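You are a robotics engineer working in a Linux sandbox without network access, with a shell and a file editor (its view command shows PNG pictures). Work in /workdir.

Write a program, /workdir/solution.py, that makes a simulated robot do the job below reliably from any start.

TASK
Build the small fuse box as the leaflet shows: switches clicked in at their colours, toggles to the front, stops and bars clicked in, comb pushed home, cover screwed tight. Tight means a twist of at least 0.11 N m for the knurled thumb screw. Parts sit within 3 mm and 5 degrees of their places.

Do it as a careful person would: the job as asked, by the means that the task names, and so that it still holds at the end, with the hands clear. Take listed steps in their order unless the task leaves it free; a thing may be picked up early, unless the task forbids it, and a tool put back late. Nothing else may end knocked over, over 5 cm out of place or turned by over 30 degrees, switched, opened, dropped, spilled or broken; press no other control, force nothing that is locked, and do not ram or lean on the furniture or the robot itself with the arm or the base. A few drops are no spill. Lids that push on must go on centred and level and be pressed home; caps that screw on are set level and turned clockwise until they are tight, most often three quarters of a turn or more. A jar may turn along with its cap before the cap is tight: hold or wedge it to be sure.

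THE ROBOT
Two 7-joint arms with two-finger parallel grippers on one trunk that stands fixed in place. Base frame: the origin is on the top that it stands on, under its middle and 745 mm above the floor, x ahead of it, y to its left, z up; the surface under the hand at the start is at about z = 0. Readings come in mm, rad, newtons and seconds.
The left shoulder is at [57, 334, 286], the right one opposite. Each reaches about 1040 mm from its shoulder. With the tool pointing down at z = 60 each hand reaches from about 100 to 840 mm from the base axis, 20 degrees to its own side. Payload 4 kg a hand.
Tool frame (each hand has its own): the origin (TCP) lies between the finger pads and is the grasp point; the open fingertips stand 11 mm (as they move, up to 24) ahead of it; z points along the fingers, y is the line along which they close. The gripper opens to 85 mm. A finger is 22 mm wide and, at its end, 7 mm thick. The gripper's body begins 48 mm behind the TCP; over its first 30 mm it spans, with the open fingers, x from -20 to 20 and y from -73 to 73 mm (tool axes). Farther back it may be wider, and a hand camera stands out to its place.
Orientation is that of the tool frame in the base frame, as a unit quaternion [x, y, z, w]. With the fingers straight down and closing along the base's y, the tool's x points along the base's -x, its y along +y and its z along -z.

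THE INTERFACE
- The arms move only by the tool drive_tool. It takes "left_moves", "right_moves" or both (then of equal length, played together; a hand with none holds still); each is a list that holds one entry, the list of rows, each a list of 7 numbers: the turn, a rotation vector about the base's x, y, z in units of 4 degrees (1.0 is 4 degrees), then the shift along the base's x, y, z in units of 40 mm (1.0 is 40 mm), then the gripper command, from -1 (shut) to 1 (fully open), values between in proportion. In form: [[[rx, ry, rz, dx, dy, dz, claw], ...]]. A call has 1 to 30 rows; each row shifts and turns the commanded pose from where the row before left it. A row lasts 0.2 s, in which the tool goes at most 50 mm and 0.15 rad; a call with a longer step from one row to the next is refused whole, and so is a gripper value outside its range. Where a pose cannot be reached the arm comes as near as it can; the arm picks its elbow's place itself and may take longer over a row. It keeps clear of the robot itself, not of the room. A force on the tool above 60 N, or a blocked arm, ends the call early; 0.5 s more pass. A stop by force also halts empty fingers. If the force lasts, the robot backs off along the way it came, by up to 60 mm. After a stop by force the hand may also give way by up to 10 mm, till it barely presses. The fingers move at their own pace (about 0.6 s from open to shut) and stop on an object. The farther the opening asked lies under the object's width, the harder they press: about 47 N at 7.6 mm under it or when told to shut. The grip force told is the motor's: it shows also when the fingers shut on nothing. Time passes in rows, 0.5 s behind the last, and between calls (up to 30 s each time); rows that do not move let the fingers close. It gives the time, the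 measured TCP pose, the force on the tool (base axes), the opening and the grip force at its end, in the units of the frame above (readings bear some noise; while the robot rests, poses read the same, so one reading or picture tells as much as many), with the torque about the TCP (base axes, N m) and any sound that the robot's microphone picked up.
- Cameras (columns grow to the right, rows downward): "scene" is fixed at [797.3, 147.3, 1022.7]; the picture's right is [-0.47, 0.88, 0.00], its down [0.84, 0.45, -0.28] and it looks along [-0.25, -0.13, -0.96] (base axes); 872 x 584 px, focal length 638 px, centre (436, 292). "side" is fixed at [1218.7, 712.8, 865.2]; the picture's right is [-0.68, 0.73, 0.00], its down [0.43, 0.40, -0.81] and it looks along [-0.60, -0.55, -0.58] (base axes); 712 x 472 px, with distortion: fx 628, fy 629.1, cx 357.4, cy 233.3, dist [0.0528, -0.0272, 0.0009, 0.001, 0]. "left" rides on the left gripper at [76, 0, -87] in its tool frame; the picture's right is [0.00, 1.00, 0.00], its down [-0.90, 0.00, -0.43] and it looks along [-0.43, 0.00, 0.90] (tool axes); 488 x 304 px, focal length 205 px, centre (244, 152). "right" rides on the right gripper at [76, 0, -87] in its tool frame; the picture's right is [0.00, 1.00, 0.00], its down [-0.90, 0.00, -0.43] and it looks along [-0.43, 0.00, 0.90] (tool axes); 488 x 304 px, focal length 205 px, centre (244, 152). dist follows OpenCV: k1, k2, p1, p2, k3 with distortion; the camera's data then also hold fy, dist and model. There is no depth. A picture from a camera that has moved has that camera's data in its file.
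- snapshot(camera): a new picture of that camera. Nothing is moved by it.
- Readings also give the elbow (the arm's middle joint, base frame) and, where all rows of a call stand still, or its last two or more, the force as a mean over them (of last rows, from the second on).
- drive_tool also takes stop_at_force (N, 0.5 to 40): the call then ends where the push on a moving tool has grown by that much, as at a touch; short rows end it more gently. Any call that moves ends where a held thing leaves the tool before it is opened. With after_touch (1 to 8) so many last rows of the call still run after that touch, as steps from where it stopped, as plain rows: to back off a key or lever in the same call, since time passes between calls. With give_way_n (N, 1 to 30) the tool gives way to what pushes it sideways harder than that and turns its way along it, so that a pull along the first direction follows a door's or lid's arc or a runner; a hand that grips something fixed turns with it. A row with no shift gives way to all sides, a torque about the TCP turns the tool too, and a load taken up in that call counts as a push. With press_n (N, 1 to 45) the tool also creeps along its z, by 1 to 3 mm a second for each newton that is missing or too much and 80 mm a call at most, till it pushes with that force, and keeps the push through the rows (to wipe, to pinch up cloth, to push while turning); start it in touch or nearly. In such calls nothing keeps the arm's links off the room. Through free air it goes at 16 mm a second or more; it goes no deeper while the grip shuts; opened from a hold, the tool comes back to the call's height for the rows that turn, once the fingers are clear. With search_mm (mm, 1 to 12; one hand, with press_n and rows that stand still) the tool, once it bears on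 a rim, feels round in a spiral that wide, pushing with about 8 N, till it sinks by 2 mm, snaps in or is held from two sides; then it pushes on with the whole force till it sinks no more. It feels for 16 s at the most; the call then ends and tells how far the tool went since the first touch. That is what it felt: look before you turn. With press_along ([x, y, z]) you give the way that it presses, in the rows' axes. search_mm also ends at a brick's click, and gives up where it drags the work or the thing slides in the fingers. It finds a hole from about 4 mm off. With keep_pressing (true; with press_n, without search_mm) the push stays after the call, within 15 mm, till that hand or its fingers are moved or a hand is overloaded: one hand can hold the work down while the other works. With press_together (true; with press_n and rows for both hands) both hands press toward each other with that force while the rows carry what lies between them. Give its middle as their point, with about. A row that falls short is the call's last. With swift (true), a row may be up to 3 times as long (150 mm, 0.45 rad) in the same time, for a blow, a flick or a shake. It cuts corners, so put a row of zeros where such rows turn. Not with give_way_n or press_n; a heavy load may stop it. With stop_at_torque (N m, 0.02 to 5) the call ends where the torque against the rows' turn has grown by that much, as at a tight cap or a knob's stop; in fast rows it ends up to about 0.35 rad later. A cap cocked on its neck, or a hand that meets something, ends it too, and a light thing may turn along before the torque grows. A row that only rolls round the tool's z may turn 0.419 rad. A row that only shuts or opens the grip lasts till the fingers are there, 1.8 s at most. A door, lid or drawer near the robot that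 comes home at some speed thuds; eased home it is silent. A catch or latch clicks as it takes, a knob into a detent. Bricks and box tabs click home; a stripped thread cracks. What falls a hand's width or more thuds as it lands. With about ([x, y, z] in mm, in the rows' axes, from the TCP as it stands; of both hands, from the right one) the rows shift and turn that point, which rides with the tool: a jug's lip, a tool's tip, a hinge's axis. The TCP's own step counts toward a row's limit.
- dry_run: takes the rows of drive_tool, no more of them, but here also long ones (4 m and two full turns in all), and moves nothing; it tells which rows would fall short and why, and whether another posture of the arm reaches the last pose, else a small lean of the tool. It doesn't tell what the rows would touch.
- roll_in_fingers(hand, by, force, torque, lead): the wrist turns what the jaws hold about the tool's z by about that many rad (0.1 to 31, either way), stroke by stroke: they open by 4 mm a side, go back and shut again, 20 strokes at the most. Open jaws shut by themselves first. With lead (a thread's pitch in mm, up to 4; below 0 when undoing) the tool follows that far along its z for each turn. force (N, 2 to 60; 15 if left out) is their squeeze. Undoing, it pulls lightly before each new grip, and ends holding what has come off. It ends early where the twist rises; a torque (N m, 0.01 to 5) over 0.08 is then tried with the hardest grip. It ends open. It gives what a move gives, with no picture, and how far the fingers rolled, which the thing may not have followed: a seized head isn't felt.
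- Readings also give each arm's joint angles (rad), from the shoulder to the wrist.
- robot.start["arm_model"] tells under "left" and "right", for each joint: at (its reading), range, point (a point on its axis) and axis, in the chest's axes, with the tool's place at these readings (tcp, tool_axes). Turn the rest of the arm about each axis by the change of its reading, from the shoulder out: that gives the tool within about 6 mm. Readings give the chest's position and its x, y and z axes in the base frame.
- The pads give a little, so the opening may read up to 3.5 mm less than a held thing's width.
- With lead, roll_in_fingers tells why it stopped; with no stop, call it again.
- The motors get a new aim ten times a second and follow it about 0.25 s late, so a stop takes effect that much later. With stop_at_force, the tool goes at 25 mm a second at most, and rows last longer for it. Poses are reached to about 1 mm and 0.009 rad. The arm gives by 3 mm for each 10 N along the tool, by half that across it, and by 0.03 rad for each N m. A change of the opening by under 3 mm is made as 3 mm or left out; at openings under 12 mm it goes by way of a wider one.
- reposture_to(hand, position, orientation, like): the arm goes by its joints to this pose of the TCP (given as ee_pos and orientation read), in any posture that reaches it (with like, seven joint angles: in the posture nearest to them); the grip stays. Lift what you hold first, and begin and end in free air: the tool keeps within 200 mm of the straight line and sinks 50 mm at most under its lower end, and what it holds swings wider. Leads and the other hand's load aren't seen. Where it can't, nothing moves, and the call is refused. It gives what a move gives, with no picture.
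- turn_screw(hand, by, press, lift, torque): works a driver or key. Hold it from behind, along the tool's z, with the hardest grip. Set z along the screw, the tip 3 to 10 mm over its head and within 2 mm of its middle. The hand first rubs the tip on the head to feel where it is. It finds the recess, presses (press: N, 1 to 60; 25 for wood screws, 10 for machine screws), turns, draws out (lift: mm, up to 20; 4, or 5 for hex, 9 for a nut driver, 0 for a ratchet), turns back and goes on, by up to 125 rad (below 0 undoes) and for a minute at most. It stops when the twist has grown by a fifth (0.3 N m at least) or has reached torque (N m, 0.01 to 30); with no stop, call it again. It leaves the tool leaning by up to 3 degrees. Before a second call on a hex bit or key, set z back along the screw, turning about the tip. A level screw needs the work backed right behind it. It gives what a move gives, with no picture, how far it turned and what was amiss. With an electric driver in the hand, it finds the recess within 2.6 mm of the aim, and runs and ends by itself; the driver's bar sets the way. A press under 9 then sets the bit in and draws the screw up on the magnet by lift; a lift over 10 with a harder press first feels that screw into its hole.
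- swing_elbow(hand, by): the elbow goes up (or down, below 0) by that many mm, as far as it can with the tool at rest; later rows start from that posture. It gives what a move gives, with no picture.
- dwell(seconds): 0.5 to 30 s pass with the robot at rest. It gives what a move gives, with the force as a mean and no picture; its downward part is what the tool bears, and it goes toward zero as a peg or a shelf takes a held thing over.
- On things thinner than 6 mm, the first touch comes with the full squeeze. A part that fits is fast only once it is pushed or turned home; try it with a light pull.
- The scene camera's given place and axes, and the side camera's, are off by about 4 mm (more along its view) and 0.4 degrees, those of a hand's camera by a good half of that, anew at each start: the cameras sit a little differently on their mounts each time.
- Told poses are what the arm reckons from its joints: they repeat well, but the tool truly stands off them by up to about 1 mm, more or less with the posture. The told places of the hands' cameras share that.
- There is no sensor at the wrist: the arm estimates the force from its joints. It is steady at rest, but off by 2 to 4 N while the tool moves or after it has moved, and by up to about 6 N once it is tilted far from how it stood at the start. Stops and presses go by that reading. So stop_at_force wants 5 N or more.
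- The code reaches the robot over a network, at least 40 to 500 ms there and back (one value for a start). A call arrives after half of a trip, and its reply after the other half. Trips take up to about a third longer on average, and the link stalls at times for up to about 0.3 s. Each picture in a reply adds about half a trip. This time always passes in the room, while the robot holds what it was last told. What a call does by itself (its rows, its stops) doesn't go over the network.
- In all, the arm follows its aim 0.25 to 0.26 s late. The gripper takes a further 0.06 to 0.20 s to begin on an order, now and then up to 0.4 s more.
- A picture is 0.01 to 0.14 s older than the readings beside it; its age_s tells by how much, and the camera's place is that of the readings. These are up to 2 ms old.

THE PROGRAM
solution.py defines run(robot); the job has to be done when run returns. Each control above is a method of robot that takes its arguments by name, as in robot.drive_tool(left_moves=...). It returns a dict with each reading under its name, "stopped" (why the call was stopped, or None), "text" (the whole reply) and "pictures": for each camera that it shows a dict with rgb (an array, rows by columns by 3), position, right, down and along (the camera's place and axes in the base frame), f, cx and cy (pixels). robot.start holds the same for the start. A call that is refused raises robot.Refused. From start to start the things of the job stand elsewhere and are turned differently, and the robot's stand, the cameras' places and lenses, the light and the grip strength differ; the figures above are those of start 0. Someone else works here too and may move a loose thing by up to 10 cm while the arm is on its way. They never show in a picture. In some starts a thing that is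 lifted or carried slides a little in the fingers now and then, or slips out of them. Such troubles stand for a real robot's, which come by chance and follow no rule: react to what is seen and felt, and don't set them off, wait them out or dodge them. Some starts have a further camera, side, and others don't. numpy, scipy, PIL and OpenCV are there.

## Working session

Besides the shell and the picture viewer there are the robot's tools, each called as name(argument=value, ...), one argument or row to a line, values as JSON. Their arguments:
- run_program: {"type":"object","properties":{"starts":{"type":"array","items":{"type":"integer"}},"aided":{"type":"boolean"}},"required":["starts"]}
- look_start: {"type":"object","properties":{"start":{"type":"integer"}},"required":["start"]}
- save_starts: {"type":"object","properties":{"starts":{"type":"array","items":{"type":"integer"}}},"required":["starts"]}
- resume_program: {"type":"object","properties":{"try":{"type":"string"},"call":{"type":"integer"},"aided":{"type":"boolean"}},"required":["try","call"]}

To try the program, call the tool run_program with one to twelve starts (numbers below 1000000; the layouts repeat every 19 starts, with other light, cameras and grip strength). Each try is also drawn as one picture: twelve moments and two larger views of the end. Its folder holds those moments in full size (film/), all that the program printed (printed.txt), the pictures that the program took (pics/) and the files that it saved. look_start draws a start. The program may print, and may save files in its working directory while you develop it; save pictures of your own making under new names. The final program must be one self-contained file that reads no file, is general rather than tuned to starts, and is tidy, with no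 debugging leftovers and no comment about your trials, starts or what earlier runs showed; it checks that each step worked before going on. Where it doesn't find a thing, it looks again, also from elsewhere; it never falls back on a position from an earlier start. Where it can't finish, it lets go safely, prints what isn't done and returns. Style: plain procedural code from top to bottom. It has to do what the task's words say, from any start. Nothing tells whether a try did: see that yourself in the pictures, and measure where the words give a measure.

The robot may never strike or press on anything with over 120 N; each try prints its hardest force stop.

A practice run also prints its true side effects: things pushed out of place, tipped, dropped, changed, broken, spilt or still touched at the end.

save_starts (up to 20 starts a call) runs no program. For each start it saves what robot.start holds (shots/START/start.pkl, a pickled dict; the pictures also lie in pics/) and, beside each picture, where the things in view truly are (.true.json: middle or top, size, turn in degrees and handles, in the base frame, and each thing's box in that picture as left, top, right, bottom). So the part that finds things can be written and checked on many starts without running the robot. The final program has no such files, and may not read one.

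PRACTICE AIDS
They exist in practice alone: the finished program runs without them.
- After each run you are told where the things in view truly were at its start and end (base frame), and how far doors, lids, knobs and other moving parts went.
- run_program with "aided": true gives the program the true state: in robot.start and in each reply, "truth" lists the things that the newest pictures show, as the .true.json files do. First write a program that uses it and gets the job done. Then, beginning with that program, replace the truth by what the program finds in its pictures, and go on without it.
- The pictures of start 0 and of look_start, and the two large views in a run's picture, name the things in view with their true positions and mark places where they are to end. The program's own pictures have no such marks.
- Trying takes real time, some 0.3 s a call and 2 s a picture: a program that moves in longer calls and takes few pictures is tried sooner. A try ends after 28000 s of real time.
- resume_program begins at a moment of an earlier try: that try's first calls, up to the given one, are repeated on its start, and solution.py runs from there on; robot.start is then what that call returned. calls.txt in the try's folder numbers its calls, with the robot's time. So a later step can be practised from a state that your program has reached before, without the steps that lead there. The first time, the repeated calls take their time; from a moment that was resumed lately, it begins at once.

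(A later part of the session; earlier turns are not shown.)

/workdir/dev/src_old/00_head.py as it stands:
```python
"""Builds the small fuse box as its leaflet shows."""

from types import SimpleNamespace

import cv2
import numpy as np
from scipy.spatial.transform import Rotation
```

```bash
cd /workdir; ls; ls src dev; wc -l src/*.py
```

```text
cam.py
dev
lay.py
mont.py
pics
runs
shots
solution.py
src
start0
dev:
D.py
L.py
V.py
__pycache__
bundle.py
cal.pkl
dims.pkl
dims.py
kin.py
lib0.py
mounts.pkl
src_old
stats.py
t1.py
t2.py
t3.py
t4.py
t5.py
t6.py
t7.py
tones.pkl

src:
00_head.py
05_colours.py
10_geometry.py
20_arm.py
30_shapes.py
35_parts.py
40_pictures.py
45_finding.py
    9 src/00_head.py
   26 src/05_colours.py
   69 src/10_geometry.py
  138 src/20_arm.py
  145 src/30_shapes.py
  150 src/35_parts.py
  219 src/40_pictures.py
   85 src/45_finding.py
  841 total
```

```bash
cd /workdir; cat src/00_head.py src/05_colours.py src/10_geometry.py src/20_arm.py
```

```text
"""Builds the small fuse box as its leaflet shows."""

import re
from types import SimpleNamespace

import cv2
import numpy as np
from scipy.spatial.transform import Rotation

# Colours of top faces, as logarithms relative to the mat: brightness, red over green, green over blue;
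# then how much each of the three varies. Side faces are darker and paler.
PALETTE = {
    "mat": (0.0, 0.0, 0.0, 0.28, 0.04, 0.045),
    "pad": (-0.35, -0.43, -0.16, 0.28, 0.06, 0.04),
    "table": (0.45, -0.055, 0.02, 0.22, 0.04, 0.05),
    "white": (0.91, -0.2, -0.21, 0.25, 0.05, 0.05),
    "grey": (0.68, -0.19, -0.2, 0.27, 0.05, 0.05),
    "steel": (0.7, -0.22, -0.24, 0.35, 0.045, 0.045),
    "slate": (0.04, -0.19, -0.22, 0.27, 0.06, 0.06),
    "dark": (-0.3, -0.18, -0.22, 0.35, 0.06, 0.06),
    "red": (0.1, 0.75, -0.17, 0.3, 0.3, 0.07),
    "orange": (0.33, 0.33, 0.35, 0.3, 0.12, 0.28),
    "yellow": (0.48, -0.02, 0.8, 0.25, 0.06, 0.38),
    "purple": (0.25, 0.1, -0.78, 0.27, 0.11, 0.2),
    "blue": (0.05, -0.5, -0.72, 0.33, 0.15, 0.15),
    "green": (-0.02, -0.8, 0.25, 0.33, 0.22, 0.14),
    "brass": (0.3, -0.06, 0.2, 0.5, 0.1, 0.28),
    "copper": (-0.08, 0.26, 0.14, 0.42, 0.1, 0.15),
    "wood": (0.35, -0.04, 0.04, 0.33, 0.06, 0.08),
    "mask": (-0.8, -0.12, -0.15, 0.5, 0.08, 0.08),
}
COLOURS = list(PALETTE)
TONES = np.float32(list(PALETTE.values()))
TONES = np.float32([*TONES, *(TONES * [1, 0.8, 0.8, 1.1, 1, 1] - [0.48, 0, 0, 0, 0, 0])])
MAT, PAD, TABLE, MASK = map(COLOURS.index, ("mat", "pad", "table", "mask"))
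# ---------------------------------------------------------------- geometry

def turn(vector):
    """Rotation matrix of a rotation vector."""
    return cv2.Rodrigues(np.asarray(vector, float).reshape(3, 1))[0]


def turn_vector(matrix):
    return Rotation.from_matrix(matrix[:3, :3]).as_rotvec()


def pose_of(matrix=None, place=(0, 0, 0)):
    pose = np.eye(4)
    if matrix is not None:
        pose[:3, :3] = matrix
    pose[:3, 3] = place
    return pose


def shift(x=0.0, y=0.0, z=0.0):
    return pose_of(None, (x, y, z))


def about_x(degrees):
    return pose_of(turn([np.radians(degrees), 0, 0]))


def about_y(degrees):
    return pose_of(turn([0, np.radians(degrees), 0]))


def about_z(degrees):
    return pose_of(turn([0, 0, np.radians(degrees)]))


def inverse(pose):
    back = pose[:3, :3].T
    return pose_of(back, -back @ pose[:3, 3])


def apply(pose, points):
    return np.asarray(points, float) @ pose[:3, :3].T + pose[:3, 3]


def unit(vector):
    return vector / np.maximum(np.linalg.norm(vector, axis=-1, keepdims=True), 1e-12)


def placed(pose, place):
    """The same orientation at another place."""
    return pose_of(pose[:3, :3], place)


def raised(pose, height):
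    """The same pose at another height."""
    return placed(pose, (pose[0, 3], pose[1, 3], height))


def gap_between(a, b):
    """Distance in mm and angle in degrees between two poses."""
    angle = np.linalg.norm(turn_vector(a[:3, :3] @ b[:3, :3].T))
    return np.linalg.norm(a[:3, 3] - b[:3, 3]), np.degrees(angle)


def heading(vector):
    return np.degrees(np.arctan2(vector[1], vector[0]))


POINT_DOWN = about_y(180)
# ---------------------------------------------------------------- the arms

HANDS = ("left", "right")
OPEN = 85.0

state = SimpleNamespace()


def command(name, **arguments):
    """One call of the robot; its readings are kept."""
    reply = getattr(state.robot, name)(**arguments)
    state.readings.update(reply)
    state.heard += re.findall(r"heard: (.*)", reply["text"])
    return reply


def tool(hand):
    matrix = Rotation.from_quat(state.readings[hand + "_orientation"]).as_matrix()
    return pose_of(matrix, state.readings[hand + "_ee_pos"])


def joints(hand):
    return np.array(state.readings[hand + "_joint angles"])


def force(hand):
    return np.array(state.readings[hand + "_wrist_force"])


def opening(hand):
    return state.readings[hand + "_grip_width"]


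def other(hand):
    return "left" if hand == "right" else "right"


def chain(hand, angles):
    """Tool pose, joint points and joint axes of an arm at these joint angles."""
    model = state.arms[hand]
    matrix, offset = np.eye(3), model.chest
    points, axes = [], []
    for point, axis, change in zip(model.point, unit(model.axis), angles - model.at):
        points.append(matrix @ point + offset)
        axes.append(matrix @ axis)
        matrix = matrix @ turn(axis * change)
        offset = points[-1] - matrix @ point
    return pose_of(matrix @ model.tool_axes.T, matrix @ model.tcp + offset), np.array(points), np.array(axes)


def posture_for(hand, goal):
    """Joint angles for a tool pose with the elbow at its highest, and their strain (0 easy, over 1 at a limit)."""
    model = state.arms[hand]
    upper, fore, last = model.lengths
    wrist = goal[:3, 3] - last * goal[:3, 2] - model.shoulder
    bend = (wrist @ wrist - upper ** 2 - fore ** 2) / (2 * upper * fore)
    if abs(bend) > 0.975:
        return None, np.inf
    bend, swing = np.arccos(bend), np.arctan2(wrist[1], wrist[0])
    lift = np.arctan2(np.hypot(*wrist[:2]), wrist[2]) - np.arctan2(fore * np.sin(bend), upper + fore * np.cos(bend))
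    rest = (turn([0, 0, swing]) @ turn([0, lift + bend, 0])).T @ goal[:3, :3] @ model.upright.T
    side = 1 if rest[0, 2] > 0 else -1
    angles = model.signs * [swing, lift, 0, bend, np.arctan2(side * rest[1, 2], side * rest[0, 2]),
                            side * np.arccos(np.clip(rest[2, 2], -1, 1)),
                            np.arctan2(side * rest[2, 1], -side * rest[2, 0])]
    room = np.minimum(angles - model.range[:, 0], model.range[:, 1] - angles)
    tight = np.r_[1 - room / 0.3, 1 - (bend - 0.25) / 0.4, 1 - abs(angles[5]) / 0.4]
    return angles, np.maximum(tight, 0).sum() + (np.inf if room.min() < 0.04 else 0)


def between(start, goal, step=45.0):
    """Poses on the straight way to the goal, a row apart."""
    rotation, way = turn_vector(goal @ inverse(start)), goal[:3, 3] - start[:3, 3]
    count = int(max(np.linalg.norm(way) / step, np.linalg.norm(rotation) / 0.14)) + 1
    return [pose_of(turn(rotation * part) @ start[:3, :3], start[:3, 3] + way * part)
            for part in np.arange(1, count + 1) / count]


def drive(hand, poses, width=None, **options):
    """Play the poses as rows. Gives the last reply."""
    if width is not None:
        state.width[hand] = width
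    claw = float(np.clip(2 * state.width[hand] / OPEN - 1, -1, 1))
    for first in range(0, len(poses), 30):
        rows, last = [], state.aim[hand]
        for pose in poses[first:first + 30]:
            rotation = np.degrees(turn_vector(pose @ inverse(last))) / 4
            rows.append([*map(float, rotation), *map(float, (pose[:3, 3] - last[:3, 3]) / 40), claw])
            last = pose
        reply = command("drive_tool", **{hand + "_moves": [rows]}, **options)
        cut_short = reply["stopped"] or "out of reach" in reply["text"]
        state.aim[hand] = tool(hand) if cut_short else last
        if cut_short:
            break
    return reply


def move(hand, *goals, width=None, step=45.0, **options):
    """Go straight from one goal to the next."""
    starts = [state.aim[hand], *goals]
    return drive(hand, [pose for start, goal in zip(starts, goals) for pose in between(start, goal, step)],
                 width, **options)


def settle(hand, goal, width=None, step=45.0):
    """Go to a goal in free air and take out what the arm stands off its aim."""
    move(hand, goal, width=width, step=step)
    for _ in range(2):
        distance, angle = gap_between(tool(hand), goal)
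        if distance < 0.5 and angle < 0.3:
            break
        state.aim[hand] = tool(hand)
        move(hand, goal)
    return gap_between(tool(hand), goal)[0] < 2.5


def set_fingers(hand, width):
    return drive(hand, [state.aim[hand]], width)


def reposture(hand, goal):
    reply = command("reposture_to", hand=hand, position=goal[:3, 3].tolist(), like=posture_for(hand, goal)[0].tolist(),
                    orientation=Rotation.from_matrix(goal[:3, :3]).as_quat().tolist())
    state.aim[hand] = tool(hand)
    return reply


def take_over(robot):
    start = robot.start
    state.robot, state.readings, state.heard, state.arms = robot, dict(start), [], {}
    for hand in HANDS:
        model = SimpleNamespace(**{key: np.array(value, float) for key, value in start["arm_model"][hand].items()})
        model.chest, state.arms[hand] = np.array(start["chest position"], float), model
        pose, points, axes = chain(hand, np.zeros(7))
        model.shoulder, model.upright = np.r_[points[0, :2], points[1, 2]], pose[:3, :3]
        model.lengths, model.signs = np.diff(np.r_[points[1::2, 2], pose[2, 3]]), np.sign(axes.sum(axis=1))
    state.aim = {hand: tool(hand) for hand in HANDS}
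    state.width = {hand: OPEN for hand in HANDS}
```

```bash
cd /workdir; cat src/30_shapes.py src/35_parts.py
```

```text
# ---------------------------------------------------------------- shapes made of blocks

def block(colour, x, y, z, frame=None, is_round=False):
    """A box between the given bounds, or the upright cylinder that fills them."""
    bounds = np.array([x, y, z], float)
    pose = shift(*bounds.mean(axis=1))
    return (pose if frame is None else frame @ pose), np.abs(bounds[:, 1] - bounds[:, 0]) / 2, is_round, colour


def disc(colour, x, y, radius, z, frame=None):
    return block(colour, (x - radius, x + radius), (y - radius, y + radius), z, frame, True)


def span(middle, width):
    return middle - width / 2, middle + width / 2


def shape_of(blocks):
    poses, halves, rounds, colours = zip(*blocks)
    return SimpleNamespace(poses=np.array(poses), halves=np.array(halves), rounds=np.array(rounds),
                           colours=np.array([COLOURS.index(colour) for colour in colours]))


def joined(items):
    """One shape in the base frame from (shape, pose) pairs."""
    return SimpleNamespace(poses=np.concatenate([pose @ shape.poses for shape, pose in items]),
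                           halves=np.concatenate([shape.halves for shape, _ in items]),
                           rounds=np.concatenate([shape.rounds for shape, _ in items]),
                           colours=np.concatenate([shape.colours for shape, _ in items]))


def cast(shape, eye, rays):
    """Distance, block number (-1 for none) and surface normal of what each unit ray hits first."""
    offsets = shape.poses[:, :3, 3] - eye
    aside = (offsets ** 2).sum(axis=1)[:, None] - (offsets @ rays.T) ** 2
    blocks, numbers = np.nonzero(aside < (shape.halves ** 2).sum(axis=1)[:, None])
    axes, halves, rounds = shape.poses[blocks, :3, :3], shape.halves[blocks], shape.rounds[blocks]
    start = np.einsum("bi,bij->bj", -offsets, shape.poses[:, :3, :3])[blocks]
    way = np.einsum("pi,pij->pj", rays[numbers], axes) + 1e-12
    enter = (-np.sign(way) * halves - start) / way
    leave = (np.sign(way) * halves - start) / way
    flat = (way[:, :2] ** 2).sum(axis=1)
    nearest = -(start[:, :2] * way[:, :2]).sum(axis=1) / flat
    chord = nearest ** 2 - ((start[:, :2] ** 2).sum(axis=1) - halves[:, 0] ** 2) / flat
    chord = np.sign(chord) * np.sqrt(np.abs(chord))
    enter[rounds, :2], leave[rounds, :2] = (nearest - chord)[rounds, None], (nearest + chord)[rounds, None]
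    depth = enter.max(axis=1)
    hits = np.flatnonzero((depth < leave.min(axis=1)) & (depth > 0))
    hits = hits[np.argsort(-depth[hits])]
    side = enter[hits].argmax(axis=1)
    facing = -np.eye(3)[side] * np.sign(way[hits])
    curved = rounds[hits] & (side < 2)
    facing[curved] = unit((start[hits] + way[hits] * depth[hits, None])[curved] * [1, 1, 0])
    distance, found, normals = np.full(len(rays), 1e6), np.full(len(rays), -1), np.zeros((len(rays), 3))
    distance[numbers[hits]], found[numbers[hits]] = depth[hits], blocks[hits]
    normals[numbers[hits]] = np.einsum("pij,pj->pi", axes[hits], facing)
    return distance, found, normals


def spread(length, spacing):
    """Evenly spread places between -1 and 1 on a stretch of this length."""
    count = max(1, int(round(length / spacing)))
    return (np.arange(count) + 0.5) * 2 / count - 1


def edge_points(shape, eye, spacing):
    """Points on all edges and outlines of the blocks, seen or not: places, directions, block numbers."""
    places, directions, numbers = [], [], []
    for number, (pose, half, is_round) in enumerate(zip(shape.poses, shape.halves, shape.rounds)):
        lines, points, tangents = [], [], []
        if is_round:
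            angles = np.pi * spread(max(2 * np.pi * half[0], 8 * spacing), spacing)
            ring = np.c_[np.cos(angles), np.sin(angles), 0 * angles]
            for level in (1, -1) if half[2] > 0.5 else (1,):
                points.append((ring + [0, 0, level]) * half)
                tangents.append(np.cross([0, 0, 1], ring))
            seen_from = apply(inverse(pose), eye)
            aside = np.arccos(min(1, half[0] / np.hypot(*seen_from[:2])))
            for angle in np.radians(heading(seen_from)) + np.array([aside, -aside]):
                lines.append((2, np.array([np.cos(angle), np.sin(angle), 0])))
        else:
            signs = [(1, -1) if size > 0.5 else (1,) for size in half]
            lines = [(axis, np.roll([0, a, b], axis)) for axis in range(3)
                     for a in signs[(axis + 1) % 3] for b in signs[(axis + 2) % 3]]
        for axis, corner in lines:
            if half[axis] > 0.4 * spacing:
                along = spread(2 * half[axis], spacing)[:, None] * np.eye(3)[axis]
                points.append((corner + along) * half)
                tangents.append(0 * along + np.eye(3)[axis])
        if points:
            places.append(apply(pose, np.concatenate(points)))
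            directions.append(np.concatenate(tangents) @ pose[:3, :3].T)
            numbers.append(np.full(len(places[-1]), number))
    return np.concatenate(places), np.concatenate(directions), np.concatenate(numbers)


def surface_points(shape, count):
    """About so many points spread over the outside: places, normals, the area each stands for, colours."""
    faces = []
    for pose, half, is_round, colour in zip(shape.poses, shape.halves, shape.rounds, shape.colours):
        for axis in (2,) if is_round else range(3):
            area = (np.pi if is_round else 4) * half.prod() / half[axis]
            faces += [(area, pose, half, is_round, colour, axis, side) for side in (1, -1)]
        if is_round:
            faces.append((4 * np.pi * half[0] * half[2], pose, half, True, colour, 0, 0))
    share, columns = sum(face[0] for face in faces) / count, []
    for area, pose, half, is_round, colour, axis, side in faces:
        if area < 0.1 * share:
            continue
        number = int(area / share) + 1
        even, mixed = spread(number, 1), (np.arange(number) * 1.236068 + 1) % 2 - 1
        if is_round:
            ring = np.c_[np.cos(np.pi * mixed), np.sin(np.pi * mixed), 0 * even]
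            normals = 0 * ring + [0, 0, side] if side else ring
            points = normals + (ring * np.sqrt((even[:, None] + 1) / 2) if side else np.outer(even, [0, 0, 1]))
        else:
            normals = np.tile(side * np.eye(3)[axis], (number, 1))
            points = normals.copy()
            points[:, [k for k in np.argsort(-half) if k != axis]] = np.c_[even, mixed]
        columns.append((apply(pose, points * half), normals @ pose[:3, :3].T, np.full(number, area / number),
                        np.full(number, colour)))
    places, normals, areas, colours = map(np.concatenate, zip(*columns))
    outside = ~within(shape, places + 0.05 * normals)
    return SimpleNamespace(places=places[outside], normals=normals[outside], areas=areas[outside],
                           colours=colours[outside])


def within(shape, points, margin=0.0):
    """Which points lie in the shape, or no farther than the margin from it."""
    local = np.abs((points - shape.poses[:, None, :3, 3]) @ shape.poses[:, :3, :3])
    local[shape.rounds, :, 0] = np.linalg.norm(local[shape.rounds, :, :2], axis=2)
    return (local < shape.halves[:, None] + margin).all(axis=2).any(axis=0)


def corners(shape):
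    signs = np.indices((2, 2, 2)).reshape(3, -1).T * 2 - 1
    return np.concatenate([apply(pose, signs * half) for pose, half in zip(shape.poses, shape.halves)])


def heights(shape, points, margin=0.0):
    """Height of the shape, widened by the margin, under or over each point."""
    wide = SimpleNamespace(**{**vars(shape), "halves": shape.halves + margin})
    eye = np.r_[points[0, :2], 1e5]
    rays = unit(points - eye)
    return np.maximum(eye[2] + cast(wide, eye, rays)[0] * rays[:, 2] - margin, 0)
# ---------------------------------------------------------------- the kit (mm; y to the back, z up from the foot)

MAT_TOP, PAD_TOP = 9.0, 11.0
MAT_X, MAT_Y = 421.0, 162.0
PLATE_TOP, RAIL_TOP, RAIL_Y = 22.0, 29.5, 5.0
POST_X, POST_TOP = 113.2, 69.0
POCKET_X, POCKET_Y = 50.0, 76.0
RIB_TOP, COMB_X, COMB_Y = 37.0, 27.0, -38.0
NOTCH, SHOULDER, NOSE_TOP = 5.5, 44.0, 66.0
COVER_TOP, HANDLE_Y = 50.5, -39.0
SWITCH_ROW = [("red", 36), ("dark", 36), ("orange", 18), ("yellow", 18), ("yellow", 18), ("orange", 18),
              ("purple", 18), ("purple", 18)]
SWITCH_X = np.cumsum([width for _, width in SWITCH_ROW]) - [width / 2 for _, width in SWITCH_ROW] - 90


def switch_blocks(colour, width):
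    side, top = span(0, width - 0.4), span(NOSE_TOP, 0.4)
    blocks = [block("grey", side, (-42.5, 42.5), (NOTCH, SHOULDER)),
              block("grey", side, (-42.5, -18.2), (0, NOTCH + 1)),
              block("grey", side, (18.2, 42.5), (0, NOTCH + 1)),
              block("grey", side, (-22.5, 22.5), (SHOULDER - 1, NOSE_TOP)),
              block(colour, span(0, width - 2.6), (10.2, 21.1), top),
              block("dark", span(0, width - 4.6), (-16.9, -0.9), top),
              block(colour, span(0, width - 5), (-15.8, -9.4), (NOSE_TOP, 74)),
              block(colour, span(0, width - 2.6), span(-22.5, 0.4), (48.6, 64.7))]
    for x in np.arange(9 - width / 2, width / 2, 18):
        for end in (1, -1):
            blocks.append(disc("slate", x, 33.1 * end, 3.3, span(SHOULDER, 0.2)))
            blocks.append(block("dark", span(x, 9), span(42.5 * end, 0.2), (17.4, 23.5)))
    return blocks


def stop_blocks():
    side = span(0, 7.8)
    return [block("slate", side, (-24, 24), (NOTCH, 34)),
            block("slate", side, (-24, -18.2), (0, NOTCH + 1)), block("slate", side, (18.2, 24), (0, NOTCH + 1))]


def bar_blocks(colour):
    return [block(colour, (-40, 40), (-7, 7), (0, 12)), block("brass", span(0, 74), span(0, 7.8), (11, 21.6))]


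def comb_blocks():
    return [block("slate", span(0, 131.6), (-11.5, 0.2), (0, 13.6)),
            block("copper", span(0, 127), (-4.3, -0.4), span(13.6, 0.6)),
            *[block("copper", span(18 * tooth, 4.3), (-1, 11.4), (6, 7.5)) for tooth in range(-3, 4)]]


def screw_blocks():
    return [disc("dark", 0, 0, 11, (12, 26)), disc("dark", 0, 0, 2.5, (0, 13))]


def holder_blocks():
    return [block("wood", (-12, 12), (-12, 12), (0, 12)), disc("dark", 0, 0, 2.8, span(12, 0.2))]


def cover_blocks():
    lid, wall, paint = (COVER_TOP - 2.5, COVER_TOP), (0, COVER_TOP), span(COVER_TOP, 0.2)
    blocks = [block("white", (-125, 125), (-95, RAIL_Y - 23.3), lid),
              block("white", (-125, 125), (RAIL_Y + 23.3, 95), lid),
              block("white", span(0, 59.5), span(HANDLE_Y, 11.5), (COVER_TOP - 1, 68)),
              block("yellow", (-96.2, -74.3), (-70.8, -51.4), paint)]
    for end in (1, -1):
        blocks += [block("white", (90.4 * end, 125 * end), (-95, 95), lid),
                   block("white", (122.5 * end, 125 * end), (-95, 95), wall),
                   block("white", (-125, 125), (92.5 * end, 95 * end), wall),
                   disc("dark", POST_X * end, RAIL_Y, 3.1, paint)]
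    return blocks


def base_blocks():
    paint, rim = span(PLATE_TOP, 0.2), (PLATE_TOP, 26.4)
    blocks = [block("wood", (-130, 130), (-99, 99), (0, 16.2)),
              block("white", span(0, 250.2), span(0, 190.2), (15, PLATE_TOP)),
              block("steel", span(0, 204.7), span(RAIL_Y, 34.9), (RAIL_TOP - 1.2, RAIL_TOP))]
    blocks += [block(colour, span(x, width - 3.4), (52.9, 59.3), paint)
               for x, (colour, width) in zip(SWITCH_X, SWITCH_ROW)]
    blocks += [block("dark", span(25 * slot, 13.7), span(RAIL_Y, 4.6), span(RAIL_TOP, 0.2))
               for slot in np.arange(-3.5, 4)]
    blocks += [block("white", span(x, 5.7), (-89, -39.5), (PLATE_TOP, RIB_TOP)) for x in (-35, 18, 71)]
    for colour, end in (("blue", -1), ("green", 1)):
        pocket = shift(POCKET_X * end, POCKET_Y)
        guide = shift(COMB_X + 68.5 * end, -39.6) @ about_z(4.7 * end)
        blocks += [block(colour, (-41, 41), (-8, 8), span(PLATE_TOP, 0.6), pocket),
                   block("white", span(0, 3.3), (-35.4, 0), (PLATE_TOP, 44.5), guide),
                   disc("white", POST_X * end, RAIL_Y, 5.9, (PLATE_TOP, POST_TOP)),
                   disc("brass", POST_X * end, RAIL_Y, 3.4, span(POST_TOP, 0.2))]
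        for side in (1, -1):
            blocks += [block(colour, (-43.5, 43.5), (7.6 * side, 10.3 * side), rim, pocket),
                       block(colour, (40.8 * side, 43.5 * side), (-10.3, 10.3), rim, pocket),
                       disc("steel", 108.2 * end, 77.2 * side, 3.7, span(PLATE_TOP, 0.6))]
    return blocks


def bench_blocks():
    """The mat with the table top round it."""
    return [block("mat", (-MAT_X, MAT_X), (-MAT_Y, MAT_Y), (0, 4)),
            block("table", (-MAT_X - 30, MAT_X + 30), (-MAT_Y - 25, MAT_Y + 25), (-0.5, 0.1))]


def fingertip(width):
    """How far the fingertips stand ahead of the TCP at this opening."""
    return np.sqrt(57.4 ** 2 - (width / 2 - 5.5) ** 2) - 32.8


def gripper_blocks(width, colour="dark"):
    """The hand in its tool frame."""
    tip, inner = fingertip(width), width / 2
    knuckle = np.array([65 + 0.12 * width, -66 - 0.3 * width])
    blocks = [block(colour, (-20, 20), (-42, 42), (-105, -48))]
    for side in (about_z(0), about_z(180)):
        blocks += [block(colour, (-11, 11), (inner, inner + 7), (tip - 37, tip), side),
                   block(colour, (-9, 9), (inner + 6, inner + 13), (tip - 40, tip - 6), side),
                   block(colour, (-14, 14), (inner + 3, inner + 21), (tip - 52, tip - 36), side)]
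        for start, end, across in (([inner + 25, tip - 44], knuckle - [7, 0], 14), ([inner + 8, tip - 46], [13, -80], 20)):
            way = np.subtract(end, start)
            link = side @ shift(0, *start) @ about_x(heading(way))
            blocks.append(block(colour, (-across, across), (-3, np.hypot(*way)), (-7, 7), link))
    return blocks


def wrist_blocks():
    """What stands behind the hand: the wrist, a plug and the camera."""
    return [disc("dark", 0, 0, 45, (-330, -102)), block("dark", (-56, -30), (-18, 18), (-124, -86)),
            block("dark", (35, 100), (-21, 21), (-128, -86))]


def kind_of(blocks, rests, period=360, step=4.0, points=700):
    """A kind of thing: its shape and the ways it can rest, as poses of its middle over the origin."""
    shape = shape_of(blocks)
    low, high = corners(shape).min(axis=0), corners(shape).max(axis=0)
    middle = (low + high) / 2
    rests = [shift(z=np.abs(rest[2, :3]) @ (high - middle)) @ rest for rest in [np.eye(4), *rests]]
    return SimpleNamespace(shape=shape, middle=middle, size=high - low, rests=rests, period=period, step=step,
                           surface=surface_points(shape, points))


KINDS = {
    "bench": kind_of(bench_blocks(), [], 180, 16.0, 5000),
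    "base": kind_of(base_blocks(), [], 360, 10.0, 3000),
    "cover": kind_of(cover_blocks(), [], 360, 10.0, 3000),
    "comb": kind_of(comb_blocks(), [about_x(90), about_x(180)]),
    "end stop": kind_of(stop_blocks(), [about_y(90), about_y(-90), about_x(90), about_x(-90)], 180, 3.0),
    "blue bar": kind_of(bar_blocks("blue"), [about_x(90), about_x(-90)], 180),
    "green bar": kind_of(bar_blocks("green"), [about_x(90), about_x(-90)], 180),
    "screw": kind_of(screw_blocks(), [about_x(90), about_x(180)], 360, 3.0, 400),
    "holder": kind_of(holder_blocks(), [], 90, 3.0, 400),
    **{colour + " switch": kind_of(switch_blocks(colour, width), [about_y(90), about_y(-90), about_x(90), about_x(-90)])
       for colour, width in SWITCH_ROW},
}
```

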